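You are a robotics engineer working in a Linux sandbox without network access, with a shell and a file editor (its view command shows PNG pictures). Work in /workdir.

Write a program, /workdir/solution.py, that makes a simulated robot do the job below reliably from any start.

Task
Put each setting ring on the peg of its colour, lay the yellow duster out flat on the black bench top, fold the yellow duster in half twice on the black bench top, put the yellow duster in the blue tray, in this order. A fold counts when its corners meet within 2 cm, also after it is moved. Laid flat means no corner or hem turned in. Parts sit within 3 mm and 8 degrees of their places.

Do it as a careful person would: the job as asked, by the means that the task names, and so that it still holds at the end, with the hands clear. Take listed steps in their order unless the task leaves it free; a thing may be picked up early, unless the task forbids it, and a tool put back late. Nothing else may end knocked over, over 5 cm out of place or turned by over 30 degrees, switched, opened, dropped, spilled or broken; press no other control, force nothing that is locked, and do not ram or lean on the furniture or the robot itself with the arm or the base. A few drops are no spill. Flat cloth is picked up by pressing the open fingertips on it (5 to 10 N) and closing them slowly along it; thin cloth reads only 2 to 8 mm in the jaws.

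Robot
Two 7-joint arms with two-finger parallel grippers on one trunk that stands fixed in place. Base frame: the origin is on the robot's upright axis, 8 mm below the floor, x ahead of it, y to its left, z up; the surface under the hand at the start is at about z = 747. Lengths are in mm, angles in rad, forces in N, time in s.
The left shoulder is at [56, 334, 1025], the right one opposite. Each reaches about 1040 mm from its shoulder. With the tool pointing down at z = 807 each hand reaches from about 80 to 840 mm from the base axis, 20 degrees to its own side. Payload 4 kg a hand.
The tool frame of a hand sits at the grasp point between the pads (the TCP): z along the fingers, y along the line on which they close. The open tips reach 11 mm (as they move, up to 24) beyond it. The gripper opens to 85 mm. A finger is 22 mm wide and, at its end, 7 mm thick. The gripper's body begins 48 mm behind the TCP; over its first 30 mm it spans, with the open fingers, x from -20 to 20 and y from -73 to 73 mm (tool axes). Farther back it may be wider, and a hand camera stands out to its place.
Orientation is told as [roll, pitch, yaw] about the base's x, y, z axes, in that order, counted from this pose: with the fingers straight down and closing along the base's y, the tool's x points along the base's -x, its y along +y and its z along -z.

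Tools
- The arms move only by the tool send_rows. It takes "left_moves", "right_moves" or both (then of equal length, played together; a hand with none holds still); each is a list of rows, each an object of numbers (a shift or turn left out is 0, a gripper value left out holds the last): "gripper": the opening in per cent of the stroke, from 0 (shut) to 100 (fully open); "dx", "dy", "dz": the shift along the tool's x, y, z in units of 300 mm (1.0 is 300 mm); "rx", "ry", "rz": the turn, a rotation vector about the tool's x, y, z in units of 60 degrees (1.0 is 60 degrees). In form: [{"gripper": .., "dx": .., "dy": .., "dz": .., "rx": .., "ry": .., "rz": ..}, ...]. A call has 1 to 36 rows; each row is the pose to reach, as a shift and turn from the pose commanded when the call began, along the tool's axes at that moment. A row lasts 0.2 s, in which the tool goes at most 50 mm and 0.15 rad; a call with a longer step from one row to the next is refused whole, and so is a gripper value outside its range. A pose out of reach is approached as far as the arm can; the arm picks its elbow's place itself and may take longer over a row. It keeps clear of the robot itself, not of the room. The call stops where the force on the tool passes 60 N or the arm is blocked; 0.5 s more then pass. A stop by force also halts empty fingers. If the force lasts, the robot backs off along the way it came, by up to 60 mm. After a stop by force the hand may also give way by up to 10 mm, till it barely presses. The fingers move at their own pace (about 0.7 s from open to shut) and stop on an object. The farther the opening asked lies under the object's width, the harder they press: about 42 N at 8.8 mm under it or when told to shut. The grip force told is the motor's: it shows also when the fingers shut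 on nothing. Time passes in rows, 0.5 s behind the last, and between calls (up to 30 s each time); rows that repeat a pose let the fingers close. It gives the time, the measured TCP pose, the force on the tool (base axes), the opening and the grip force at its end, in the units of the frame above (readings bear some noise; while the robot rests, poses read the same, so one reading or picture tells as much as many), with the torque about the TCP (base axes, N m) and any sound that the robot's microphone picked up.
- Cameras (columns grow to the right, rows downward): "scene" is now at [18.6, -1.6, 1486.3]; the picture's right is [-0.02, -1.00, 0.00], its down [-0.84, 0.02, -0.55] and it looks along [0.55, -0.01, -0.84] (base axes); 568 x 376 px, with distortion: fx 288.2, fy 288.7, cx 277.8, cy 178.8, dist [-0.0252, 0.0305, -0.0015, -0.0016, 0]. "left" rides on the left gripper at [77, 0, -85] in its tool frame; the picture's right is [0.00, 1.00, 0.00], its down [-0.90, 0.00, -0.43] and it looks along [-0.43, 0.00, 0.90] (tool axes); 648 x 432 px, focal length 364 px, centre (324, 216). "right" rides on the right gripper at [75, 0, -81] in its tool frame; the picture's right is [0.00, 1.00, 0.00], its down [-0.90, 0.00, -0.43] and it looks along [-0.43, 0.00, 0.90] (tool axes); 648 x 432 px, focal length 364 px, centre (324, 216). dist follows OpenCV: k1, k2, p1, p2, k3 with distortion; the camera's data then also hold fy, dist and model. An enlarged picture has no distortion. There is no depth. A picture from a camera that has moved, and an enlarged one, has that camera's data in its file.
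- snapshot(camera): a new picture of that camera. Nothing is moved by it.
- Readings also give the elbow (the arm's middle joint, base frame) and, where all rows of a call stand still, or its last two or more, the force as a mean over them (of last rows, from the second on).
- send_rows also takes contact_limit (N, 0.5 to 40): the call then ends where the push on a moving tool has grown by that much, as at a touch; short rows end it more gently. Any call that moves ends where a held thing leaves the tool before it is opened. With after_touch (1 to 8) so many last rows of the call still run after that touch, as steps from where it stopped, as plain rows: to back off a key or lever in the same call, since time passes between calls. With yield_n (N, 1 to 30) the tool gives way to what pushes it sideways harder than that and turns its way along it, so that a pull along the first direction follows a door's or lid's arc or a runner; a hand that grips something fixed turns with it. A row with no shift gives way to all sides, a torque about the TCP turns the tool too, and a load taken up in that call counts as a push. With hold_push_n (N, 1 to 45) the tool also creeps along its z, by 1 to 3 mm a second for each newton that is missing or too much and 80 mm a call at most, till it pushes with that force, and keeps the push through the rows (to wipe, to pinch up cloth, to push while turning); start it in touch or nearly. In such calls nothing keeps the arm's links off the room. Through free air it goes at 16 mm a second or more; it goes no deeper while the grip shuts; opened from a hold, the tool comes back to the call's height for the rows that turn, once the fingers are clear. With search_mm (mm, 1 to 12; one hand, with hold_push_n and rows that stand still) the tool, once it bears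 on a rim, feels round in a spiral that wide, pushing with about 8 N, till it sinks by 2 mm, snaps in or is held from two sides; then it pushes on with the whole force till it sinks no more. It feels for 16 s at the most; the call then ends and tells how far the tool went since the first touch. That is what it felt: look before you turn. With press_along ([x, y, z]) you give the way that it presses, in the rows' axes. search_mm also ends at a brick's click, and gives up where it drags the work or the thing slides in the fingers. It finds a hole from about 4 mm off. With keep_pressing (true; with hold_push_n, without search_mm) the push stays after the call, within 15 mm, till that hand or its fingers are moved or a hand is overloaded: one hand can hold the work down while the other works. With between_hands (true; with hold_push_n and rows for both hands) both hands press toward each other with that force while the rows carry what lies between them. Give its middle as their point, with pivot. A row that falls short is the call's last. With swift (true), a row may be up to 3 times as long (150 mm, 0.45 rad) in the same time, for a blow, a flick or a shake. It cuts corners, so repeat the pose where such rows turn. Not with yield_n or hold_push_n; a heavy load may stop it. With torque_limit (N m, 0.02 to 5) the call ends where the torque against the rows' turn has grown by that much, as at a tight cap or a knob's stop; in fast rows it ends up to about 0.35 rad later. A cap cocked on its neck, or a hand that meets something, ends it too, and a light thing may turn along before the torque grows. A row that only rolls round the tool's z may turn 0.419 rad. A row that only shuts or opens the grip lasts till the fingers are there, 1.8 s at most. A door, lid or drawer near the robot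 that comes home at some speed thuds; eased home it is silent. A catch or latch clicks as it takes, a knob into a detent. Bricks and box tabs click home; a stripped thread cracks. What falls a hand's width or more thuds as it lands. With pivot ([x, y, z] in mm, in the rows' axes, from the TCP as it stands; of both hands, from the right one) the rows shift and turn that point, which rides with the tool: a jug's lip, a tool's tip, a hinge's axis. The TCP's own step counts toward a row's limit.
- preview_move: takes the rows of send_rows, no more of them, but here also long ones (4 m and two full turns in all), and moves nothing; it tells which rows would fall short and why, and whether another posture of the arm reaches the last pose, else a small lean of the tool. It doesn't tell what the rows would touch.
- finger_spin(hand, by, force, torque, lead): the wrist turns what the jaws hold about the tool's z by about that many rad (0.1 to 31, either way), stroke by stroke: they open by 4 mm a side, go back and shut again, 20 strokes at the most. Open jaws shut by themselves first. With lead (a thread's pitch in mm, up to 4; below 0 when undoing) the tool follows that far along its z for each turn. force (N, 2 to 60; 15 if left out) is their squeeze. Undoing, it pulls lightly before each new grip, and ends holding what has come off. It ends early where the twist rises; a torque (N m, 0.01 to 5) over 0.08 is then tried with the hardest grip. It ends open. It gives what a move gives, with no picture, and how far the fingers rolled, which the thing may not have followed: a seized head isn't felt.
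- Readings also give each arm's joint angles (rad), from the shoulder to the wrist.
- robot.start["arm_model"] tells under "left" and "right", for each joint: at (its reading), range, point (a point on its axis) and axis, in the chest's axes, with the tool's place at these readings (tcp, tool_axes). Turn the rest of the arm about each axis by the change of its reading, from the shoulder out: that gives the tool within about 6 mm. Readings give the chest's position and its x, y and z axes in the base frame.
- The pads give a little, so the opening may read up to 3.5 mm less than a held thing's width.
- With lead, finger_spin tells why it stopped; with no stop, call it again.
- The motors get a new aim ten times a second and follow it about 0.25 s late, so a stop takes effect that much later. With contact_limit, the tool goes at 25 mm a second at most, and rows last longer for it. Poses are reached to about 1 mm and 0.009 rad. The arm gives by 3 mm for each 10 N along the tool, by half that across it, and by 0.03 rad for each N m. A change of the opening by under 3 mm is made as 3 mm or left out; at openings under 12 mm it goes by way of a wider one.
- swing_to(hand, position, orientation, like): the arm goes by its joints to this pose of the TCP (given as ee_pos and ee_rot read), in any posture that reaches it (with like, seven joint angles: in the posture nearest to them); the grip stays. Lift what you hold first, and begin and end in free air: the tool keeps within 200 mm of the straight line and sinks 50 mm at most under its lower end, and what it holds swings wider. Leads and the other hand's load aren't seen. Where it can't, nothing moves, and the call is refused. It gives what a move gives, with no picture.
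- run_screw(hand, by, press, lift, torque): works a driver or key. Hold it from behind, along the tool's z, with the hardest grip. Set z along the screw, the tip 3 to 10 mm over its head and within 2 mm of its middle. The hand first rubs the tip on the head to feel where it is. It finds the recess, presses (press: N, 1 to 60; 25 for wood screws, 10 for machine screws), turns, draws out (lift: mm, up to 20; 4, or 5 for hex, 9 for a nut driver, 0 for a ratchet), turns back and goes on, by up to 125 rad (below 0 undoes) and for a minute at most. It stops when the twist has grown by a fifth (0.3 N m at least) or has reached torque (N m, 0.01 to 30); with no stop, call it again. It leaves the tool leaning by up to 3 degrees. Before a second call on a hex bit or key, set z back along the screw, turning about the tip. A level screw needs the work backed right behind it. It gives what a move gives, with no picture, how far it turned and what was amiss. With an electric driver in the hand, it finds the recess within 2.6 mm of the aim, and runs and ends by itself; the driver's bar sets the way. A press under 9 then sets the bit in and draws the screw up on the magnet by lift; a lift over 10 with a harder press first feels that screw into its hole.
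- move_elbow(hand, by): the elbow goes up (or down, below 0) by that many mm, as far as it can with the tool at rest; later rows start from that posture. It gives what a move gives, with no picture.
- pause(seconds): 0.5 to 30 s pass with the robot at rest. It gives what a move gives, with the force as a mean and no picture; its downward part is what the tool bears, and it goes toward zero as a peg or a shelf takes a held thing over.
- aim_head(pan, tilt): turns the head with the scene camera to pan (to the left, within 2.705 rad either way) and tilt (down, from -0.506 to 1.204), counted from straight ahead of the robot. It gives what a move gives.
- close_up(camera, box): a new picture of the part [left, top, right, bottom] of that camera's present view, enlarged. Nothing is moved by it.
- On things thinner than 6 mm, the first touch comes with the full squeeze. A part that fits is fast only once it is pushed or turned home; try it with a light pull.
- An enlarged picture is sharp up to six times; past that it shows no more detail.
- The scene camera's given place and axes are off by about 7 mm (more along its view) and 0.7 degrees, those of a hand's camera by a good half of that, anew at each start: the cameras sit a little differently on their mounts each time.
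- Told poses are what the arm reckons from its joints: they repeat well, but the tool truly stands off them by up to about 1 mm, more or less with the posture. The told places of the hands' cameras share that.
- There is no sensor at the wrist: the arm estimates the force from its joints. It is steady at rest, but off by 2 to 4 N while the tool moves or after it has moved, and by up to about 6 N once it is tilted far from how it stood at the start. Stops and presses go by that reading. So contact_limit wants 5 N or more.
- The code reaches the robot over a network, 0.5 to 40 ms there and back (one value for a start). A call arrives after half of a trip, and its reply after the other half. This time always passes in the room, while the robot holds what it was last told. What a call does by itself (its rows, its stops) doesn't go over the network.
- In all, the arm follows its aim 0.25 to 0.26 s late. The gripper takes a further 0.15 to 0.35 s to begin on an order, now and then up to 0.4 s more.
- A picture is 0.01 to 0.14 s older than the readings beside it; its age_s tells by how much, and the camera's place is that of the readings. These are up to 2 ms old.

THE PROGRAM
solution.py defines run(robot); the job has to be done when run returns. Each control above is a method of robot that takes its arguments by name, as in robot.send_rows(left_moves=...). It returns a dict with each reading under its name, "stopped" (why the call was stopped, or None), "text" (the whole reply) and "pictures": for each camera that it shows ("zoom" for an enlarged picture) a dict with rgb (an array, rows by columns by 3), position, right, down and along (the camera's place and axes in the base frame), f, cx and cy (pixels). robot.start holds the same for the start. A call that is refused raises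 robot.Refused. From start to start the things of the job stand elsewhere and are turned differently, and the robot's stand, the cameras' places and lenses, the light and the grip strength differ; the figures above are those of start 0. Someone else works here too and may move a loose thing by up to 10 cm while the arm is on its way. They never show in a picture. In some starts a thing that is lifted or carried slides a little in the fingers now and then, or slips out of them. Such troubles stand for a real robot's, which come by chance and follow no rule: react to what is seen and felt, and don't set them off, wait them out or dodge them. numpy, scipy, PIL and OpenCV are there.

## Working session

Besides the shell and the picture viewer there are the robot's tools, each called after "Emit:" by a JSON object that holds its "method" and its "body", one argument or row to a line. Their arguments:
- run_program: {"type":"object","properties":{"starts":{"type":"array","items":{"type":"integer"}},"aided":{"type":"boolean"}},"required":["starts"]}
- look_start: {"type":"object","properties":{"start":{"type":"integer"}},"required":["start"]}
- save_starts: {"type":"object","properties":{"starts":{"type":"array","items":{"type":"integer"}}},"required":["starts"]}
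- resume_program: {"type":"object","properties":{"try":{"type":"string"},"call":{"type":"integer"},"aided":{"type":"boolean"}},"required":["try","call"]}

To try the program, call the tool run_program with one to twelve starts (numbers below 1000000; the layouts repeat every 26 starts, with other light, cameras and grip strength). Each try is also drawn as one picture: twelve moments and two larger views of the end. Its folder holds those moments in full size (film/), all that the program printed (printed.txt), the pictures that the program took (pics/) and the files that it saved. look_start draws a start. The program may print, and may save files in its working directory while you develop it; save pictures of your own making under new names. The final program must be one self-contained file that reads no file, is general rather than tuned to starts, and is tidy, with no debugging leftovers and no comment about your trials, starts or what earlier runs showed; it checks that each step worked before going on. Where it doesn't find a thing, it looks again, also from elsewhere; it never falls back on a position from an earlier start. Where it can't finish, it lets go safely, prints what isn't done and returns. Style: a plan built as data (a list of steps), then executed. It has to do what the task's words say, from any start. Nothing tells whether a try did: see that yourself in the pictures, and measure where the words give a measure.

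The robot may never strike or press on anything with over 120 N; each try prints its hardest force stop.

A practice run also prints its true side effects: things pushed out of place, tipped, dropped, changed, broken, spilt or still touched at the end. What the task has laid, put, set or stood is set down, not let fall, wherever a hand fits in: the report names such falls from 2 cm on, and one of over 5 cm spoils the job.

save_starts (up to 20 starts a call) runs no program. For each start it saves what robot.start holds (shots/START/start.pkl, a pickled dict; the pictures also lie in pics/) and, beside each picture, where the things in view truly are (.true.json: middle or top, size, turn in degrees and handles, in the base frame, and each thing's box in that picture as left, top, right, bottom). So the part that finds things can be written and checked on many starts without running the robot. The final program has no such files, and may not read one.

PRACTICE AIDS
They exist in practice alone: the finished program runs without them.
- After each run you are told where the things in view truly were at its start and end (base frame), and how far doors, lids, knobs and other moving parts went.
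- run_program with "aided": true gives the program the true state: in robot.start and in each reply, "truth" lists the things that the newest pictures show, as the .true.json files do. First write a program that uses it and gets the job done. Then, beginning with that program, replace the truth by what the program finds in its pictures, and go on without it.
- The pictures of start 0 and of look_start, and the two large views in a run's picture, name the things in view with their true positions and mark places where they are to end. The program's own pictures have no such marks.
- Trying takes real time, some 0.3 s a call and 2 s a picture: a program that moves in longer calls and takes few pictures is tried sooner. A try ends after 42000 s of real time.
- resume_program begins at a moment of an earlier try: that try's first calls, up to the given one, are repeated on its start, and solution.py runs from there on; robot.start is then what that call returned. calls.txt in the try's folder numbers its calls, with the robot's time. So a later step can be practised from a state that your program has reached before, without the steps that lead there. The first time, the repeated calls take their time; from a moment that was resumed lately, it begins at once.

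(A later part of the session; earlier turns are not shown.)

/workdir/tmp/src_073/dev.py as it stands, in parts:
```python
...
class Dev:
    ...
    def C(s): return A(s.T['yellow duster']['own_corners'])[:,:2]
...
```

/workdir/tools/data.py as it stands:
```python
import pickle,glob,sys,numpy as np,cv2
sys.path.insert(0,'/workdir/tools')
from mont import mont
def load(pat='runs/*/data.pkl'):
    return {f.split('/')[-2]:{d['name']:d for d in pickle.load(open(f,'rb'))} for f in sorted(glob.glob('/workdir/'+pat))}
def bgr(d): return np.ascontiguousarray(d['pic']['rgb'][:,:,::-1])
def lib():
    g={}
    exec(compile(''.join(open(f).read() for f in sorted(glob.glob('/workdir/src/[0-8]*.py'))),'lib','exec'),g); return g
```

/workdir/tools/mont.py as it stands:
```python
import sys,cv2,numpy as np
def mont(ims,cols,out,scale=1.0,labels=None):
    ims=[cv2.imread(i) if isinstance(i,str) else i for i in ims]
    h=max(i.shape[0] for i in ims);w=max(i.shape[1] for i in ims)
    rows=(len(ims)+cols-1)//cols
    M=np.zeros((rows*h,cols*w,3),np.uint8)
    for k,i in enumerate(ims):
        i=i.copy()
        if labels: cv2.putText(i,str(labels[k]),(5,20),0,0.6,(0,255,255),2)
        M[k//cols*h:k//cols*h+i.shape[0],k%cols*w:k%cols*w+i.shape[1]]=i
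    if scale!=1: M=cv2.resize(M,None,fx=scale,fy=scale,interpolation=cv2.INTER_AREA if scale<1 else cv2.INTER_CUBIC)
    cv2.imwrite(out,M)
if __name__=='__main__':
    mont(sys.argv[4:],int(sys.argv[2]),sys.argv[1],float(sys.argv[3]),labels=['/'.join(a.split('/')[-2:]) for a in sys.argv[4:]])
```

Emit:
{"method": "run_program", "body": {
  "starts": [27,52,53,54,56,57,58,60,63,67],
  "aided": true
}}

```text
start 27: the program ran to its end; ended at 620 s after 290 calls; force stops 0; side effects: none; picture: runs/074_start27/film.png
truly, at the start (base frame, mm): wooden peg stand middle [647.0, 88.0, 758.0], turned -159.0 degrees; white-banded setting ring middle [449.0, 249.0, 746.0], turned -54.0 degrees; blue-banded setting ring middle [354.0, 320.0, 746.0], turned 133.0 degrees; green-banded setting ring middle [613.0, 334.0, 746.0], turned -107.0 degrees; red-banded setting ring middle [864.0, 133.0, 746.0], turned 12.0 degrees; yellow duster middle [693.0, -189.0, 761.0], its own corners [[619.0, -131.0, 739.0], [582.0, -246.0, 739.0], [770.0, -194.0, 741.0], [721.0, -86.0, 739.0]], 23% lying open; black bench top top [629.0, -133.0, 739.0], turned -92.0 degrees; tray top [598.0, -478.0, 743.0], turned -122.0 degrees; blue tray middle [598.0, -478.0, 751.0], turned -122.0 degrees
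truly, at the end (base frame, mm): wooden peg stand middle [646.0, 88.0, 758.0], turned -159.0 degrees; white-banded setting ring middle [725.0, 118.0, 764.0], turned -58.0 degrees; blue-banded setting ring middle [678.0, 100.0, 764.0], turned 115.0 degrees; green-banded setting ring middle [627.0, 81.0, 764.0], turned -125.0 degrees; red-banded setting ring middle [571.0, 59.0, 764.0], turned 2.0 degrees; yellow duster middle [426.0, -1.0, 752.0], its own corners [[364.0, 63.0, 739.0], [337.0, 52.0, 739.0], [348.0, 83.0, 739.0], [401.0, 95.0, 745.0]], 19% lying open; black bench top top [629.0, -133.0, 739.0], turned -92.0 degrees; tray top [598.0, -478.0, 743.0], turned -122.0 degrees; brass thumb nut middle [420.0, 651.0, 747.0], turned -92.0 degrees; blue tray middle [598.0, -478.0, 751.0], turned -122.0 degrees; blue push knob middle [418.0, 721.0, 752.0], turned -92.0 degrees; brass thumb nut middle [613.0, 593.0, 747.0], turned -92.0 degrees
# 189 Could not fold the duster in half again this time: the corners of the second fold do not meet
# 207 Could not lay the duster out flat this time: the left hand fell short of its pose
# 222 Could not lay the duster out flat this time: the fingers met something above the cloth
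# 231 Could not lay the duster out flat this time: the fingers did not catch the cloth
# 237 Could not lay the duster out flat this time: the fingers met something above the cloth
# 244 Could not lay the duster out flat this time: the fingers met something above the cloth
# 251 Could not lay the duster out flat this time: the fingers met something above the cloth
# 260 Could not lay the duster out flat this time: the fingers met something above the cloth
# 268 Could not lay the duster out flat this time: the fingers met something above the cloth
# 277 Could not lay the duster out flat this time: the fingers met something above the cloth
# 286 Could not lay the duster out flat this time: the fingers met something above the cloth
Not done: lay the duster out flat; fold the duster in half; fold the duster in half again; put the duster in the tray; see that the rings are still on their pegs
[29, 32, 54, 49, 25, 77]

start 52: the program ran to its end; ended at 397 s after 228 calls; force stops 0; side effects: none; picture: runs/074_start52/film.png
truly, at the start (base frame, mm): wooden peg stand middle [696.0, 267.0, 756.0], turned 75.0 degrees; white-banded setting ring middle [662.0, 454.0, 744.0], turned 118.0 degrees; blue-banded setting ring middle [471.0, 411.0, 744.0], turned -167.0 degrees; green-banded setting ring middle [348.0, 120.0, 744.0], turned -132.0 degrees; red-banded setting ring middle [406.0, 462.0, 744.0], turned -8.0 degrees; yellow duster middle [745.0, -39.0, 759.0], its own corners [[665.0, 9.0, 738.0], [665.0, -128.0, 738.0], [812.0, -10.0, 763.0], [707.0, 97.0, 738.0]], 23% lying open; black bench top top [636.0, -14.0, 737.0], turned -86.0 degrees; tray top [559.0, -272.0, 741.0], turned -99.0 degrees; blue tray middle [559.0, -272.0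, 749.0], turned -99.0 degrees; orange rubber stop middle [480.0, 702.0, 745.0], turned -86.0 degrees; brass thumb nut middle [545.0, 706.0, 745.0], turned -86.0 degrees; brass thumb nut middle [610.0, 710.0, 745.0], turned -86.0 degrees
truly, at the end (base frame, mm): wooden peg stand middle [696.0, 266.0, 756.0], turned 75.0 degrees; white-banded setting ring middle [673.0, 183.0, 762.0], turned 144.0 degrees; blue-banded setting ring middle [687.0, 231.0, 762.0], turned -146.0 degrees; green-banded setting ring middle [701.0, 285.0, 762.0], turned -65.0 degrees; red-banded setting ring middle [717.0, 343.0, 762.0], turned -4.0 degrees; yellow duster middle [571.0, -276.0, 745.0], its own corners [[506.0, -181.0, 747.0], [498.0, -182.0, 746.0], [498.0, -178.0, 745.0], [500.0, -179.0, 743.0]], 26% lying open; black bench top top [636.0, -14.0, 737.0], turned -86.0 degrees; tray top [559.0, -272.0, 741.0], turned -99.0 degrees; blue tray middle [559.0, -272.0, 749.0], turned -99.0 degrees; orange rubber stop middle [480.0, 702.0, 745.0], turned -86.0 degrees; brass thumb nut middle [347.0, 744.0, 745.0], turned -86.0 degrees
# 92 Could not put the red ring on its peg this time: stopped in row 4 (left hand): the held thing left the tool; the commanded pose is now the measured one
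All steps are done.
[8, 4, 3, 7, 8, 4]

start 53: the program ran to its end; ended at 627 s after 294 calls; force stops 0; side effects: none; picture: runs/074_start53/film.png
truly, at the start (base frame, mm): wooden peg stand middle [647.0, 88.0, 753.0], turned -159.0 degrees; white-banded setting ring middle [449.0, 249.0, 741.0], turned -54.0 degrees; blue-banded setting ring middle [354.0, 320.0, 741.0], turned 133.0 degrees; green-banded setting ring middle [613.0, 334.0, 741.0], turned -107.0 degrees; red-banded setting ring middle [864.0, 133.0, 741.0], turned 12.0 degrees; yellow duster middle [693.0, -189.0, 757.0], its own corners [[619.0, -131.0, 735.0], [582.0, -246.0, 735.0], [770.0, -194.0, 736.0], [721.0, -86.0, 735.0]], 23% lying open; black bench top top [629.0, -133.0, 734.0], turned -92.0 degrees; tray top [598.0, -478.0, 738.0], turned -122.0 degrees; blue tray middle [598.0, -478.0, 747.0], turned -122.0 degrees; orange rubber stop middle [548.0, 596.0, 743.0], turned -92.0 degrees
truly, at the end (base frame, mm): wooden peg stand middle [646.0, 89.0, 753.0], turned -159.0 degrees; white-banded setting ring middle [725.0, 118.0, 759.0], turned -59.0 degrees; blue-banded setting ring middle [679.0, 101.0, 759.0], turned 116.0 degrees; green-banded setting ring middle [627.0, 82.0, 759.0], turned -131.0 degrees; red-banded setting ring middle [571.0, 60.0, 759.0], turned -2.0 degrees; yellow duster middle [596.0, -485.0, 745.0], its own corners [[552.0, -372.0, 749.0], [543.0, -386.0, 750.0], [557.0, -372.0, 748.0], [557.0, -370.0, 743.0]], 24% lying open; black bench top top [629.0, -133.0, 734.0], turned -92.0 degrees; tray top [598.0, -478.0, 738.0], turned -122.0 degrees; brass thumb nut middle [420.0, 651.0, 742.0], turned -92.0 degrees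; blue tray middle [598.0, -478.0, 747.0], turned -122.0 degrees; blue push knob middle [418.0, 721.0, 747.0], turned -92.0 degrees; brass thumb nut middle [613.0, 593.0, 742.0], turned -92.0 degrees
All steps are done.
[16, 19, 5, 8, 5, 22]

start 54: the program ran to its end; ended at 373 s after 212 calls; force stops 0; side effects: none; picture: runs/074_start54/film.png
truly, at the start (base frame, mm): wooden peg stand middle [708.0, 314.0, 768.0], turned 77.0 degrees; white-banded setting ring middle [381.0, 311.0, 756.0], turned 66.0 degrees; blue-banded setting ring middle [580.0, 163.0, 756.0], turned 99.0 degrees; green-banded setting ring middle [480.0, 262.0, 756.0], turned 164.0 degrees; red-banded setting ring middle [471.0, 157.0, 756.0], turned 156.0 degrees; yellow duster middle [744.0, 46.0, 773.0], its own corners [[683.0, 96.0, 753.0], [650.0, -27.0, 750.0], [785.0, 75.0, 822.0], [795.0, 161.0, 750.0]], 22% lying open; black bench top top [672.0, -27.0, 749.0], turned -86.0 degrees; tray top [607.0, -284.0, 753.0], turned -85.0 degrees; blue tray middle [607.0, -284.0, 762.0], turned -85.0 degrees
truly, at the end (base frame, mm): wooden peg stand middle [708.0, 313.0, 768.0], turned 77.0 degrees; white-banded setting ring middle [689.0, 230.0, 774.0], turned 112.0 degrees; blue-banded setting ring middle [700.0, 279.0, 774.0], turned 158.0 degrees; green-banded setting ring middle [712.0, 333.0, 774.0], turned -152.0 degrees; red-banded setting ring middle [726.0, 391.0, 774.0], turned -147.0 degrees; yellow duster middle [612.0, -274.0, 760.0], its own corners [[525.0, -195.0, 761.0], [540.0, -179.0, 757.0], [527.0, -185.0, 755.0], [525.0, -197.0, 760.0]], 25% lying open; black bench top top [672.0, -27.0, 749.0], turned -86.0 degrees; tray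 top [607.0, -284.0, 753.0], turned -85.0 degrees; blue tray middle [607.0, -284.0, 762.0], turned -85.0 degrees; brass thumb nut middle [374.0, 727.0, 757.0], turned -86.0 degrees; orange rubber stop middle [507.0, 687.0, 758.0], turned -86.0 degrees
All steps are done.
[22, 14, 13, 2, 11, 23]

start 56: the program ran to its end; ended at 462 s after 250 calls; force stops 0; side effects: none; picture: runs/074_start56/film.png
truly, at the start (base frame, mm): wooden peg stand middle [756.0, 307.0, 756.0], turned -103.0 degrees; white-banded setting ring middle [636.0, 167.0, 744.0], turned 34.0 degrees; blue-banded setting ring middle [582.0, 121.0, 744.0], turned -87.0 degrees; green-banded setting ring middle [509.0, 41.0, 744.0], turned 97.0 degrees; red-banded setting ring middle [538.0, 317.0, 744.0], turned -87.0 degrees; yellow duster middle [734.0, -12.0, 758.0], its own corners [[618.0, 13.0, 738.0], [682.0, -128.0, 738.0], [766.0, 18.0, 794.0], [691.0, 137.0, 759.0]], 22% lying open; black bench top top [691.0, -23.0, 737.0], turned -84.0 degrees; tray top [611.0, -299.0, 741.0], turned -86.0 degrees; blue tray middle [611.0, -299.0, 749.0], turned -86.0 degrees
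truly, at the end (base frame, mm): wooden peg stand middle [756.0, 307.0, 756.0], turned -104.0 degrees; white-banded setting ring middle [776.0, 389.0, 762.0], turned 89.0 degrees; blue-banded setting ring middle [764.0, 341.0, 762.0], turned -31.0 degrees; green-banded setting ring middle [751.0, 287.0, 762.0], turned 166.0 degrees; red-banded setting ring middle [737.0, 229.0, 762.0], turned -53.0 degrees; yellow duster middle [623.0, -294.0, 746.0], its own corners [[525.0, -219.0, 748.0], [536.0, -213.0, 747.0], [535.0, -209.0, 742.0], [538.0, -215.0, 749.0]], 25% lying open; black bench top top [691.0, -23.0, 737.0], turned -84.0 degrees; tray top [611.0, -299.0, 741.0], turned -86.0 degrees; blue tray middle [611.0, -299.0, 749.0], turned -86.0 degrees; brass thumb nut middle [376.0, 724.0, 745.0], turned -84.0 degrees; orange rubber stop middle [510.0, 687.0, 745.0], turned -84.0 degrees
All steps are done.
[12, 6, 9, 13, 15, 3]

start 57: the program ran to its end; ended at 337 s after 199 calls; force stops 0; side effects: none; picture: runs/074_start57/film.png
truly, at the start (base frame, mm): wooden peg stand middle [687.0, 196.0, 753.0], turned 122.0 degrees; white-banded setting ring middle [386.0, 174.0, 741.0], turned -158.0 degrees; blue-banded setting ring middle [613.0, -3.0, 741.0], turned -176.0 degrees; green-banded setting ring middle [560.0, 192.0, 741.0], turned -94.0 degrees; red-banded setting ring middle [574.0, 353.0, 741.0], turned 134.0 degrees; yellow duster middle [712.0, -58.0, 753.0], its own corners [[628.0, -46.0, 736.0], [660.0, -179.0, 735.0], [759.0, -29.0, 735.0], [649.0, 37.0, 735.0]], 25% lying open; black bench top top [658.0, -97.0, 734.0], turned -88.0 degrees; tray top [694.0, -447.0, 738.0], turned -123.0 degrees;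 blue tray middle [694.0, -447.0, 747.0], turned -123.0 degrees
truly, at the end (base frame, mm): wooden peg stand middle [684.0, 198.0, 753.0], turned 122.0 degrees; white-banded setting ring middle [730.0, 126.0, 759.0], turned -154.0 degrees; blue-banded setting ring middle [703.0, 169.0, 759.0], turned -170.0 degrees; green-banded setting ring middle [674.0, 215.0, 759.0], turned -96.0 degrees; red-banded setting ring middle [642.0, 266.0, 759.0], turned 119.0 degrees; yellow duster middle [690.0, -451.0, 746.0], its own corners [[663.0, -337.0, 739.0], [659.0, -340.0, 740.0], [657.0, -336.0, 748.0], [669.0, -339.0, 748.0]], 25% lying open; black bench top top [658.0, -97.0, 734.0], turned -88.0 degrees; tray top [694.0, -447.0, 738.0], turned -123.0 degrees; brass thumb nut middle [397.0, 671.0, 742.0], turned -88.0 degrees; orange rubber stop middle [528.0, 625.0, 743.0], turned -88.0 degrees; blue push knob middle [390.0, 741.0, 747.0], turned -88.0 degrees
All steps are done.
[5, 9, 12, 11, 10, 12]

start 58: the program ran to its end; ended at 748 s after 366 calls; force stops 0; side effects: none; picture: runs/074_start58/film.png
truly, at the start (base frame, mm): wooden peg stand middle [615.0, 225.0, 764.0], turned -57.0 degrees; white-banded setting ring middle [784.0, 464.0, 752.0], turned 170.0 degrees; blue-banded setting ring middle [593.0, 458.0, 752.0], turned 163.0 degrees; green-banded setting ring middle [483.0, 218.0, 752.0], turned -155.0 degrees; red-banded setting ring middle [539.0, 424.0, 752.0], turned 0.0 degrees; yellow duster middle [652.0, -13.0, 769.0], its own corners [[585.0, 2.0, 746.0], [597.0, -118.0, 746.0], [722.0, -19.0, 746.0], [618.0, 112.0, 748.0]], 19% lying open; black bench top top [641.0, 14.0, 745.0], turned -92.0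 degrees; tray top [628.0, -373.0, 749.0], turned -94.0 degrees
truly, at the end (base frame, mm): wooden peg stand middle [614.0, 225.0, 764.0], turned -57.0 degrees; white-banded setting ring middle [569.0, 297.0, 770.0], turned 139.0 degrees; blue-banded setting ring middle [596.0, 255.0, 770.0], turned 131.0 degrees; green-banded setting ring middle [625.0, 209.0, 770.0], turned -158.0 degrees; red-banded setting ring middle [657.0, 158.0, 770.0], turned -27.0 degrees; yellow duster middle [396.0, 50.0, 761.0], its own corners [[376.0, -36.0, 746.0], [431.0, 12.0, 746.0], [576.0, 4.0, 746.0], [294.0, 15.0, 748.0]], 24% lying open; black bench top top [641.0, 14.0, 745.0], turned -92.0 degrees; tray top [628.0, -373.0, 749.0], turned -94.0 degrees; blue tray middle [628.0, -373.0, 757.0], turned -94.0 degrees
# 181 Could not fold the duster in half again this time: the corners of the second fold do not meet
# 191 Could not lay the duster out flat this time: the duster slipped out of the fingers
# 201 Could not lay the duster out flat this time: the fingers met something above the cloth
# 207 Could not lay the duster out flat this time: the fingers met something above the cloth
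# 213 Could not lay the duster out flat this time: the fingers met something above the cloth
# 219 Could not lay the duster out flat this time: the fingers met something above the cloth
# 225 Could not lay the duster out flat this time: the fingers met something above the cloth
# 259 Could not lay the duster out flat this time: stopped in row 3 (right hand): the held thing left the tool; the commanded pose is now the measured one
# 295 Could not lay the duster out flat this time: the fingers did not catch the cloth
# 354 Could not lay the duster out flat this time: the duster slipped out of the fingers
# 364 Could not lay the duster out flat this time: the fingers met something above the cloth
Not done: lay the duster out flat; fold the duster in half; fold the duster in half again; put the duster in the tray; see that the rings are still on their pegs
[73, 145, 282, 96, 203, 137]

start 60: the program ran to its end; ended at 1483 s after 683 calls; force stops 0; side effects: none; picture: runs/074_start60/film.png
truly, at the start (base frame, mm): wooden peg stand middle [624.0, 130.0, 762.0], turned -124.0 degrees; white-banded setting ring middle [511.0, 290.0, 750.0], turned -84.0 degrees; blue-banded setting ring middle [461.0, 189.0, 750.0], turned 108.0 degrees; green-banded setting ring middle [716.0, 340.0, 750.0], turned -166.0 degrees; red-banded setting ring middle [413.0, 70.0, 750.0], turned -103.0 degrees; yellow duster middle [774.0, -171.0, 762.0], its own corners [[715.0, -105.0, 745.0], [644.0, -203.0, 744.0], [850.0, -207.0, 744.0], [871.0, -85.0, 744.0]], 28% lying open; black bench top top [651.0, -173.0, 743.0], turned -96.0 degrees; tray top [638.0, -469.0, 747.0], turned -127.0 degrees; blue tray middle [638.0, -469.0, 756.0], turned -127.0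 degrees
truly, at the end (base frame, mm): wooden peg stand middle [623.0, 131.0, 762.0], turned -124.0 degrees; white-banded setting ring middle [671.0, 201.0, 768.0], turned -58.0 degrees; blue-banded setting ring middle [643.0, 159.0, 768.0], turned 145.0 degrees; green-banded setting ring middle [612.0, 114.0, 768.0], turned 157.0 degrees; red-banded setting ring middle [578.0, 64.0, 768.0], turned -54.0 degrees; yellow duster middle [628.0, -476.0, 754.0], its own corners [[601.0, -363.0, 754.0], [619.0, -360.0, 752.0], [594.0, -360.0, 748.0], [594.0, -363.0, 756.0]], 25% lying open; black bench top top [651.0, -173.0, 743.0], turned -96.0 degrees; tray top [638.0, -469.0, 747.0], turned -127.0 degrees; brass thumb nut middle [486.0, 622.0, 751.0], turned -96.0 degrees; blue tray middle [638.0, -469.0, 756.0], turned -127.0 degrees; orange rubber stop middle [611.0, 559.0, 752.0], turned -96.0 degrees; blue push knob middle [488.0, 692.0, 756.0], turned -96.0 degrees
# 77 Could not put the green ring on its peg this time: stopped in row 6 (left hand): the held thing left the tool; the commanded pose is now the measured one
# 248 Could not put the duster in the tray this time: the folds have come apart
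# 412 Could not fold the duster in half this time: the corners of the first fold do not meet
# 444 Could not lay the duster out flat this time: the duster slipped out of the fingers
All steps are done.
[18, 25, 8, 7, 9, 25]

start 63: the program ran to its end; ended at 548 s after 318 calls; force stops 0; side effects: none; picture: runs/074_start63/film.png
truly, at the start (base frame, mm): wooden peg stand middle [682.0, 263.0, 753.0], turned 68.0 degrees; white-banded setting ring middle [506.0, 71.0, 741.0], turned 10.0 degrees; blue-banded setting ring middle [537.0, -95.0, 741.0], turned 19.0 degrees; green-banded setting ring middle [564.0, 229.0, 741.0], turned 72.0 degrees; red-banded setting ring middle [603.0, 61.0, 741.0], turned -93.0 degrees; yellow duster middle [796.0, -115.0, 753.0], its own corners [[716.0, -72.0, 735.0], [719.0, -225.0, 735.0], [886.0, -114.0, 735.0], [744.0, -24.0, 735.0]], 27% lying open; black bench top top [647.0, -167.0, 734.0], turned -95.0 degrees; tray top [555.0, -392.0, 738.0], turned -100.0 degrees; blue tray middle [555.0, -392.0, 747.0], turned -100.0 degrees
truly, at the end (base frame, mm): wooden peg stand middle [681.0, 263.0, 753.0], turned 68.0 degrees; white-banded setting ring middle [650.0, 183.0, 759.0], turned 89.0 degrees; blue-banded setting ring middle [669.0, 230.0, 759.0], turned 92.0 degrees; green-banded setting ring middle [689.0, 281.0, 759.0], turned 113.0 degrees; red-banded setting ring middle [711.0, 337.0, 759.0], turned -29.0 degrees; yellow duster middle [558.0, -396.0, 742.0], its own corners [[487.0, -303.0, 744.0], [481.0, -306.0, 743.0], [484.0, -298.0, 742.0], [488.0, -298.0, 739.0]], 26% lying open; black bench top top [647.0, -167.0, 734.0], turned -95.0 degrees; tray top [555.0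, -392.0, 738.0], turned -100.0 degrees; blue tray middle [555.0, -392.0, 747.0], turned -100.0 degrees; brass thumb nut middle [481.0, 627.0, 742.0], turned -95.0 degrees; orange rubber stop middle [606.0, 565.0, 743.0], turned -95.0 degrees; blue push knob middle [483.0, 697.0, 747.0], turned -95.0 degrees
# 45 Could not put the white ring on its peg this time: stopped in row 8 (left hand): the held thing left the tool; the commanded pose is now the measured one
# 106 Could not put the red ring on its peg this time: stopped in row 11 (left hand): the held thing left the tool; the commanded pose is now the measured one
# 120 Could not put the red ring on its peg this time: stopped in row 8 (left hand): the held thing left the tool; the commanded pose is now the measured one
All steps are done.
[6, 8, 5, 7, 6, 11]

start 67: the program ran to its end; ended at 4894 s after 1962 calls; force stops 0; side effects: none; picture: runs/074_start67/film.png
truly, at the start (base frame, mm): wooden peg stand middle [697.0, 156.0, 749.0], turned -121.0 degrees; white-banded setting ring middle [588.0, 272.0, 737.0], turned -135.0 degrees; blue-banded setting ring middle [775.0, 367.0, 737.0], turned 157.0 degrees; green-banded setting ring middle [689.0, 320.0, 737.0], turned -107.0 degrees; red-banded setting ring middle [486.0, 267.0, 737.0], turned 147.0 degrees; yellow duster middle [761.0, -96.0, 753.0], its own corners [[685.0, -15.0, 731.0], [666.0, -175.0, 731.0], [821.0, -80.0, 762.0], [776.0, 17.0, 731.0]], 20% lying open; black bench top top [712.0, -90.0, 730.0], turned -94.0 degrees; tray top [717.0, -410.0, 734.0], turned -88.0 degrees; blue tray middle [717.0, -410.0, 743.0], turned -88.0 degrees
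truly, at the end (base frame, mm): wooden peg stand middle [697.0, 156.0, 749.0], turned -122.0 degrees; white-banded setting ring middle [741.0, 229.0, 755.0], turned -109.0 degrees; blue-banded setting ring middle [715.0, 186.0, 755.0], turned 176.0 degrees; green-banded setting ring middle [686.0, 139.0, 755.0], turned -89.0 degrees; red-banded setting ring middle [655.0, 88.0, 755.0], turned 167.0 degrees; yellow duster middle [497.0, 326.0, 732.0], its own corners [[336.0, 511.0, 737.0], [607.0, 494.0, 742.0], [595.0, 146.0, 733.0], [332.0, 170.0, 741.0]], 86% lying open; black bench top top [712.0, -90.0, 730.0], turned -94.0 degrees; tray top [717.0, -410.0, 734.0], turned -88.0 degrees
# 230 Could not lay the duster out flat this time: the duster slipped out of the fingers
# 242 Could not lay the duster out flat this time: the fingers did not catch the cloth
# 444 Could not lay the duster out flat this time: the duster does not lie flat yet
# 663 Could not lay the duster out flat this time: the duster does not lie flat yet
# 846 Could not lay the duster out flat this time: the fingers did not catch the cloth
# 1073 Could not lay the duster out flat this time: the duster does not lie flat yet
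# 1106 Could not fold the duster in half again this time: the corners of the second fold do not meet
# 1323 Could not lay the duster out flat this time: the duster does not lie flat yet
# 1523 Could not lay the duster out flat this time: the duster does not lie flat yet
# 1736 Could not lay the duster out flat this time: the duster does not lie flat yet
# 1960 Could not lay the duster out flat this time: the duster does not lie flat yet
Not done: lay the duster out flat; fold the duster in half; fold the duster in half again; put the duster in the tray; see that the rings are still on their pegs
[271, 348, 264, 341, 447, 424]
```

```bash
cd /workdir && export PYTHONPATH=$PYTHONPATH:tools && cp -r src tmp/src_074; python tools/folds.py 074_start{52,56,57,63,67} ; python tools/folds.py 074_start{53,54,60,27,58}; python tmp/t6.py 074 | grep -v NEW | cut -c10-80
```

```text
074_start52 | L#167  [354,352,354,346] z[0,1,3,0] | F1#180 w[2.2,1.9] [6,4] z[1,0,0,1] | F2#194 w[4.1,4.1] [6,4,2,2,4,4] z[4,3,1,0] | T#224 w[3.7] [8,4,2,6,9,4] z[4,3,2,0]
074_start56 | L#190  [348,355,347,353] z[5,1,1,0] | F1#203 w[2.4,2.0] [4,15] z[0,0,2,3] | F2#216 w[3.6,3.6] [11,4,5,8,13,5] z[3,3,0,7] | T#246 w[2.8] [13,4,7,14,14,3] z[6,5,0,7]
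074_start57 | L#139  [352,347,348,343] z[0,0,3,0] | F1#152 w[2.5,2.5] [5,10] z[1,0,5,8] | F2#165 w[4.0,4.5] [8,4,16,9,6,16] z[0,0,8,11] | T#195 w[3.5] [5,4,12,6,6,10] z[0,1,9,9]
074_start63 | L#258  [351,349,351,347] z[0,2,5,2] | F1#271 w[2.1,2.3] [7,4] z[0,0,0,4] | F2#284 w[3.9,3.2] [8,8,4,2,2,9] z[4,4,2,0] | T#314 w[3.7] [7,9,4,5,6,11] z[5,4,3,0]
074_start67 | L#224  [336,348,354,346] z[0,6,11,19] | L#236  [332,289,355,321] z[0,44,49,53] | L#442  [336,263,352,271] z[1,10,0,1] | L#661  [355,264,357,261] z[0,0,2,2] | L#839  [328,353,300,331] z[0,0,0,0] | L#1060  [266,346,266,353] z[8,3,2,0] | L#1078  [342,347,332,340] z[33,39,28,0] | F1#1092 w[2.3,2.0] [26,22] z[4,0,2,0] | F2#1106 w[4.0,3.6] [28,24,8,28,34,17] z[10,10,0,8] | L#1321  [268,343,264,353] z[4,0,1,4] | L#1521  [262,347,263,352] z[5,1,0,7] | L#1734  [348,261,354,266] z[1,2,0,0] | L#1958  [272,349,270,341] z[5,8,0,9]
074_start53 | L#230  [352,344,354,348] z[7,0,0,0] | F1#243 w[1.9,2.2] [9,4] z[0,2,1,0] | F2#256 w[4.4,3.3] [16,20,8,5,5,20] z[4,5,6,0] | T#289 w[4.4] [17,20,2,5,5,21] z[6,7,5,0]
074_start54 | L#151  [353,347,348,351] z[0,0,0,1] | F1#165 w[2.3,2.0] [8,6] z[1,4,5,0] | F2#178 w[3.6,3.6] [19,12,11,5,7,22] z[6,1,0,5] | T#208 w[3.2] [22,14,12,2,10,23] z[6,2,0,5]
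074_start60 | L#191  [356,349,350,351] z[10,6,5,0] | F1#205 w[2.3,2.3] [4,8] z[6,0,0,6] | F2#218 w[3.5,3.1] [6,3,1,4,6,3] z[0,1,4,7] | T#248 w[4.3] [6,2,16,16,8,14] z[0,1,8,7] | L#381  [344,344,354,350] z[18,0,12,11] | F1#412 w[7.0,3.1] [26,38] z[7,1,0,4] | L#436  [18,314,58,269] z[10,10,1,0] | L#600  [349,349,339,354] z[0,0,0,1] | F1#615 w[2.0,2.3] [4,3] z[7,0,0,6] | F2#648 w[3.9,6.6] [12,23,8,8,15,18] z[6,1,0,8] | T#679 w[4.3] [18,25,3,7,8,25] z[6,4,0,8]
074_start27 | L#136  [351,348,354,345] z[9,2,0,1] | F1#158 w[2.0,2.3] [8,3] z[0,2,0,1] | F2#189 w[4.0,3.6] [20,23,17,13,5,8] z[1,2,0,1] | L#206  [12,21,281,282] z[0,10,7,13] | L#219  [32,17,43,30] z[0,0,8,10] | L#225  [30,15,44,31] z[0,0,3,10] | L#234  [29,33,54,49] z[0,0,0,6] | L#241  [29,33,54,49] z[0,0,0,6] | L#248  [29,33,54,49] z[0,0,0,6] | L#257  [29,33,54,49] z[0,0,0,6] | L#265  [29,33,54,49] z[0,0,0,6] | L#274  [29,33,54,49] z[0,0,0,6] | L#283  [29,33,54,49] z[0,0,0,6]
074_start58 | L#136  [350,344,352,346] z[6,0,0,0] | F1#168 w[2.5,3.6] [51,8] z[4,1,0,1] | F2#181 w[4.3,3.6] [7,32,14,28,35,23] z[0,2,7,7] | L#183  [7,32,14,28] z[0,2,7,7] | L#198  [18,32,81,60] z[0,15,27,30] | L#204  [18,32,81,60] z[0,15,27,30] | L#210  [18,32,81,60] z[0,15,27,30] | L#216  [18,32,81,60] z[0,15,27,30] | L#222  [18,32,81,60] z[0,15,27,30] | L#252  [21,33,307,276] z[24,14,7,0] | L#288  [71,289,151,334] z[18,3,0,7] | L#345  [101,268,163,286] z[6,5,0,4] | L#361  [73,145,282,97] z[0,0,0,2]
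27 F1 138 aim err [-2.8 -3. ] w [2.9, 2.3] far-near [ 5.5 -0.5] sides(f
27 F2 160 aim err [1.8 1.1] w [6.4, 4.0] far-near [ 4.1 -1.3] sides(far
52 F1 169 aim err [-2.7 -1.7] w [2.2, 1.9] far-near [ 4. -0.] sides(far
52 F2 182 aim err [-2.  -1.7] w [4.1, 4.1] far-near [-0.9  1.6] sides(f
53 F1 232 aim err [-0.1 -3.9] w [1.9, 2.2] far-near [5.  3.5] sides(far
53 F2 245 aim err [2.2 1.4] w [4.4, 3.3] far-near [5.2 7.2] sides(far,l
54 F1 153 aim err [-1.6 -0.2] w [2.3, 2.0] far-near [6.2 2.8] sides(far
54 F2 167 aim err [0.8 0.5] w [3.6, 3.6] far-near [ 8.9 11.4] sides(far
56 F1 192 aim err [-2.8 -0.8] w [2.4, 2.0] far-near [ 8.2 -4.7] sides(f
56 F2 205 aim err [1.1 0.9] w [3.6, 3.6] far-near [7.8 2.2] sides(far,l
57 F1 141 aim err [-2.6 -0.8] w [2.5, 2.5] far-near [ 6.2 -3.1] sides(f
57 F2 154 aim err [0.9 1.7] w [4.0, 4.5] far-near [-2.6 -4.4] sides(far
58 F1 138 aim err [-7.9 -8.2] w [4.3, 3.2] far-near [ -0.5 -29.6] sides
58 F2 170 aim err [10.3  8.3] w [4.3, 3.6] far-near [ 9.9 26.9] sides(f
60 F1 193 aim err [-4.3 -4.5] w [2.3, 2.3] far-near [ 5.  -3.5] sides(f
60 F2 207 aim err [-1.3 -0.8] w [3.5, 3.1] far-near [2.4 0.7] sides(far
60 F1 383 aim err [-3.3 -4. ] w [3.1, 2.3] far-near [ 6.5 30.5] sides(f
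60 F1 602 aim err [-4.6 -7.2] w [2.0, 2.3] far-near [2.5 2.5] sides(far
60 F2 617 aim err [-1.3  0.7] w [3.1, 6.2] far-near [ 5.  -4.5] sides(f
63 F1 260 aim err [-2.4 -3. ] w [2.1, 2.3] far-near [4.5 0.5] sides(far
63 F2 273 aim err [0.  0.8] w [3.9, 3.2] far-near [1.6 4.2] sides(far,l
67 F1 1080 aim err [-8.4 -1.3] w [2.3, 2.0] far-near [ 18.5 -15.9] side
67 F2 1094 aim err [4.5 4.5] w [4.0, 3.6] far-near [13.1  6.8] sides(fa
```

View /workdir/tmp/a.png

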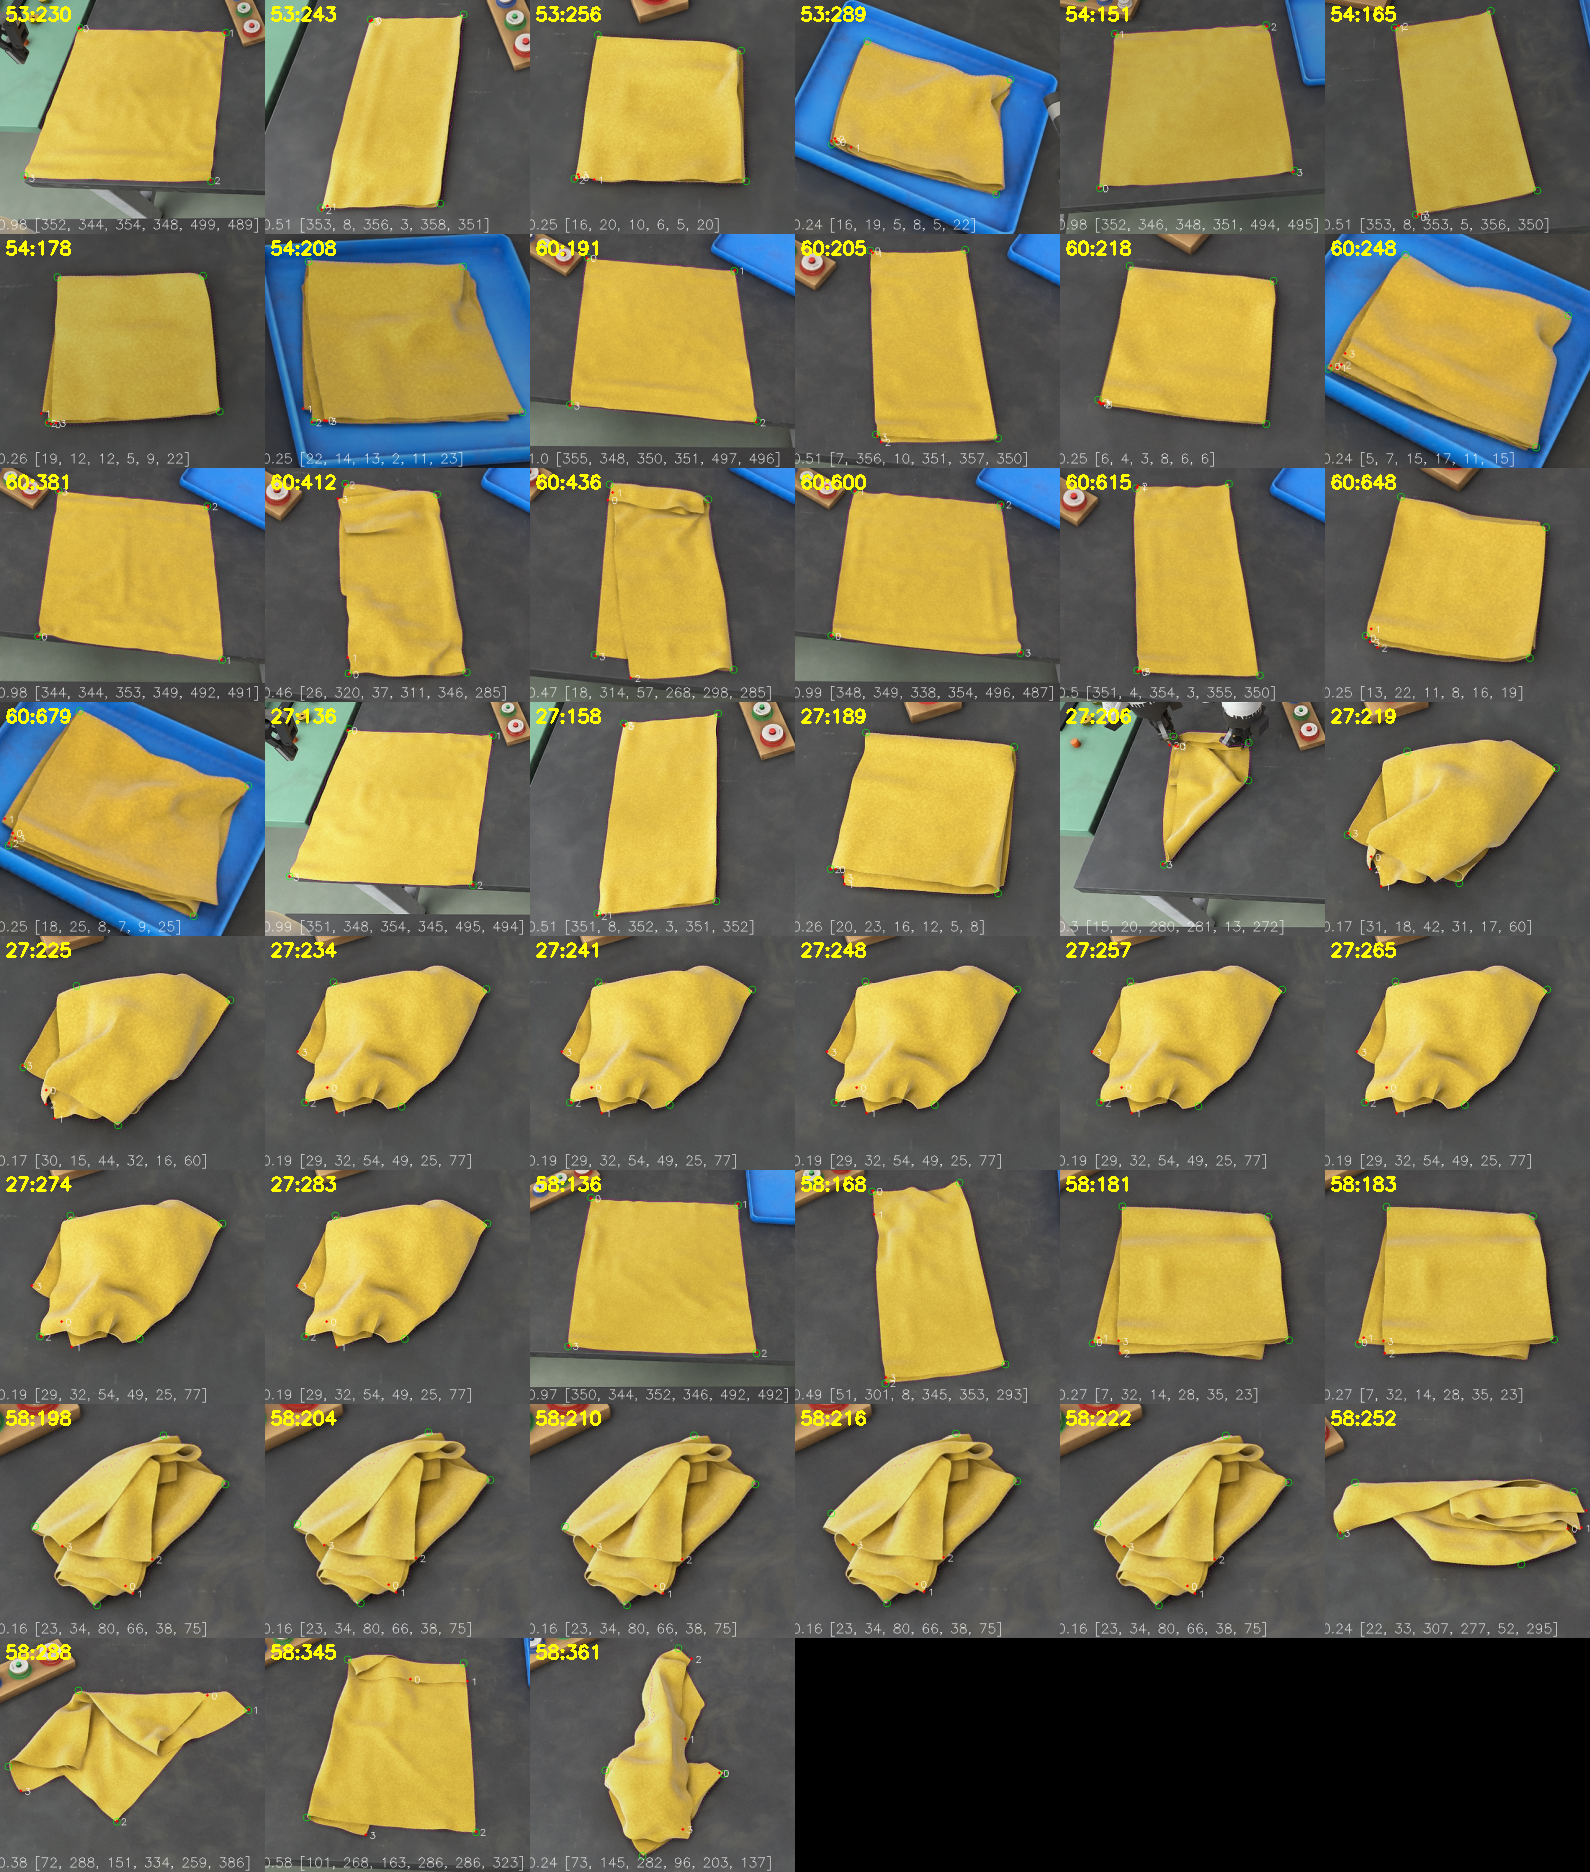

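```bash
cd /workdir && export PYTHONPATH=$PYTHONPATH:tools && cat > tools/lay.py <<'E'
# offsets of layers 1..3 from the bottom layer: (toward spine, toward first crease), before F2 (mirrored), after F2, in the tray
import re,glob,sys,numpy as np
unit=lambda v:v/np.linalg.norm(v); left=lambda v:np.array([-v[1],v[0]]); tw=lambda a:np.array([np.cos(a),np.sin(a)])
fmt=lambda D:' '.join('%3d,%3d'%tuple(np.round(d)) for d in D)
R=[];RT=[]
for run in sorted(sum([glob.glob(f'/workdir/runs/{p}_*') for p in sys.argv[1:]],[])):
    import pickle; S={s['n']:s for s in pickle.load(open(run+'/shapes.pkl','rb'))}; order=None
    for part in open(run+'/log.txt').read().split(' STEP '):
        T=re.findall(r'#(\d+) TRUE \S+ \[.*?\] (.*)',part); w=re.findall(r'pinch (.*)',part); rw=re.findall(r'runway \[.*?\] (\S+)',part)
        CC=[np.array(S[int(t[0])]['truth']['own_corners'],float) for t in T]
        if part.startswith('fold the duster in half\n') and rw and len(CC)>1:
            f=re.findall(r'frame \[.*?\] \[(.*?)\]',part)[-1]; a=unit(np.array(f.split(),float)); C=CC[-2][:,:2]; bottom=(C-C.mean(0))@a>0
        if part.startswith('fold the duster in half again') and rw and len(CC)>1:
            f=re.findall(r'frame \[.*?\] \[(.*?)\]',part)[-1]; a=unit(np.array(f.split(),float)); C=CC[-2][:,:2]; far=(C-C.mean(0))@a>0
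            order=[np.flatnonzero((far==x)&(bottom==y))[0] for x,y in((0,0),(0,1),(1,1),(1,0))]
            P=C[order]@np.array([a,-left(a)]).T; pre=[(P[1]-P[0]),(P[2]-P[3])*[-1,1]]
            a=tw(np.radians(float(rw[0]))); D=CC[-1][order,:2]@np.array([a,-left(a)]).T; D=D[:3]-D[3]; sp=np.linalg.norm(CC[-1][:,None]-CC[-1],axis=2).max()
            print(f"\n{run[15:17]}/{run.split('start')[1]:>3} n{len(w)} {w[-1]:11} pre {fmt(pre)} | F2 {fmt(D)} ={sp:3.0f}",end='')
            if sp<24: R.append(D)
        if part.startswith('put the duster') and w and len(CC)>1 and order:
            o=S[int(T[-1][0])]['outline']; import cv2; bx=cv2.boxPoints(cv2.minAreaRect(np.float32(o))); d=bx.mean(0)-CC[-1][:,:2].mean(0); a=unit(d+left(d))
            E=CC[-1][order,:2]@np.array([a,-left(a)]).T; E=E[:3]-E[3]; s2=np.linalg.norm(CC[-1][:,None]-CC[-1],axis=2).max()
            print(f" | {w[-1]:6} T {fmt(E)} ={s2:3.0f}",end='')
            if sp<24 and run[14:17]>'066': RT.append(E-D)
print('\nmean',fmt(np.mean(R,0)),'sd',fmt(np.std(R,0)),'| transfer adds',fmt(np.mean(RT,0)),'sd',fmt(np.std(RT,0)))
E
python tools/lay.py 065 073 074
```

```text
65/ 28 n1 [4.1, 4.3]  pre  -1,  9  -1,  2 | F2   1, -7  -2,  4  -2,  1 = 11 | [7.9]  T  -4,  8  -9, 15  -8, 13 = 17
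65/ 29 n4 [9.1, 8.8]  pre -16, 16  -4,  0 | F2  23,-11  -4, 20  -5, -2 = 41 | [6.8]  T  20, -8  -3, 18  -6, -2 = 35
65/ 30 n1 [4.0, 3.1]  pre   1,  7  -6,  6 | F2  -7,-11  -7, -2  -1,  0 = 16 | [7.9]  T -10, -3  -7,  0  -2,  2 = 14
65/ 32 n1 [3.6, 3.6]  pre   1,  6  -1,  4 | F2 -13,  2 -15, 11  -1,  0 = 18 | [9.6]  T -13, 18 -16, 23  -4,  6 = 28
65/ 34 n1 [4.0, 4.0]  pre  -9,  7   0,  1 | F2  -5,  8  -5,  7  -3,  8 = 14 | [11.2] T  -3,  8  -6,  7  -4,  9 = 12
65/ 39 n3 [4.9, 3.6]  pre -11,  8  20, 17 | F2  18,  0  -4, 14   4, 22 = 27 | [10.4] T  18,  5  -4, 12   3, 23 = 24
73/ 29 n1 [3.9, 3.6]  pre -11,  6   4,  3 | F2  -4,  5  -9,  7  -6, 10 = 12 | [3.6]  T   1,  7  -7,  6  -4,  9 = 10
73/ 33 n1 [4.4, 3.7]  pre  -1,  4  -2,  4 | F2  -4,  3  -5,  6  -5,  5 = 11 | [3.2]  T  -1,  7  -4,  6  -4,  4 = 11
73/ 35 n1 [3.9, 3.9]  pre -14,  6  20, 54 | F2   9, -1  -7,  4  -2,  7 = 17 | [5.9]  T  18, 11  -2, 13  -1,  6 = 22
73/ 36 n1 [4.0, 3.5]  pre   0,  8  -1,  3 | F2  -2, -5  -3,  3  -3,  3 =  9 | [3.5]  T  -1,  0  -5,  4  -4,  1 =  8
73/ 38 n1 [3.6, 3.6]  pre -14,  5   6,  1 | F2   2,  7 -26, 31  -1,  6 = 41
73/ 38 n1 [3.6, 3.6]  pre   2,  1  -4, 19 | F2  -1, -1  -5,  7 -19, 18 = 31
73/ 38 n1 [3.6, 3.6]  pre   5,  3  -5, 17 | F2  -7,  2  -8, 13  -8, 13 = 16 | [4.0]  T  -6,  5  -7, 12  -7, 11 = 15
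73/ 39 n2 [4.0, 3.2]  pre  -3,  5   0,  8 | F2   4, -3  -2,  3  -3, 12 = 19 | [3.6]  T   2, -1  -2,  1  -4, 11 = 15
73/ 40 n1 [4.3, 3.7]  pre -14,  5   3, 17 | F2  13, -5  -2,  0   0,  9 = 19 | [8.4]  T  16,  3   0,  2   2,  7 = 17
74/ 27 n3 [4.0, 3.6]  pre  -4,  8   1,  1 | F2   8,-14  -8,  2   9, -9 = 23
74/ 52 n1 [4.1, 4.1]  pre  -3,  5  -3,  3 | F2   2, -1  -2,  3  -2, -1 =  6 | [3.7]  T   6,  1  -2,  3  -2, -1 =  9
74/ 53 n1 [4.4, 3.3]  pre   5,  7  -2,  3 | F2  -8, -2  -7, 18  -5,  2 = 20 | [4.4]  T   1,  2  -7, 20  -4,  4 = 22
74/ 54 n1 [3.6, 3.6]  pre   3,  5  -2,  8 | F2 -15, 12 -13, 17 -11,  6 = 22 | [3.2]  T -16, 15 -16, 17 -13,  5 = 24
74/ 56 n1 [3.6, 3.6]  pre  -8, 13   2,  4 | F2  -5,  1 -11,  7   0,  4 = 13 | [2.8]  T   3,  6 -11,  9   1,  4 = 15
74/ 57 n1 [4.0, 4.5]  pre  -7,  7   0,  5 | F2   7, -6  -5,  4  -3,  7 = 20 | [3.5]  T   6, -1  -6,  2  -2,  4 = 13
74/ 58 n1 [4.3, 3.6]  pre  -8, -1  51,  0 | F2  -1, 28 -15, 32   4,  6 = 36
74/ 60 n1 [3.5, 3.1]  pre  -6,  6   1,  4 | F2  -3,  3  -4,  4  -1,  6 =  8 | [4.3]  T  14,  7  -1,  8   0,  6 = 17
74/ 60 n3 [3.9, 6.6]  pre   6,  0 -18,  7 | F2 -12, -2 -18,  4 -20, 11 = 23 | [4.3]  T -14, 12 -20, 15 -22, 13 = 25
74/ 63 n1 [3.9, 3.2]  pre  -2,  7  -3,  2 | F2  -2,  0  -5,  7  -4, -1 = 10 | [3.7]  T   0,  5  -6,  9  -4,  0 = 11
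74/ 67 n1 [4.0, 3.6]  pre -14, 17  18, 19 | F2   2,  8 -18, 28   9, 22 = 35
mean  -2, -1  -7,  6  -4,  5 sd   7,  6   4,  5   5,  5 | transfer adds   4,  5   0,  2   0, -1 sd   5,  3   2,  4   1,  1
```

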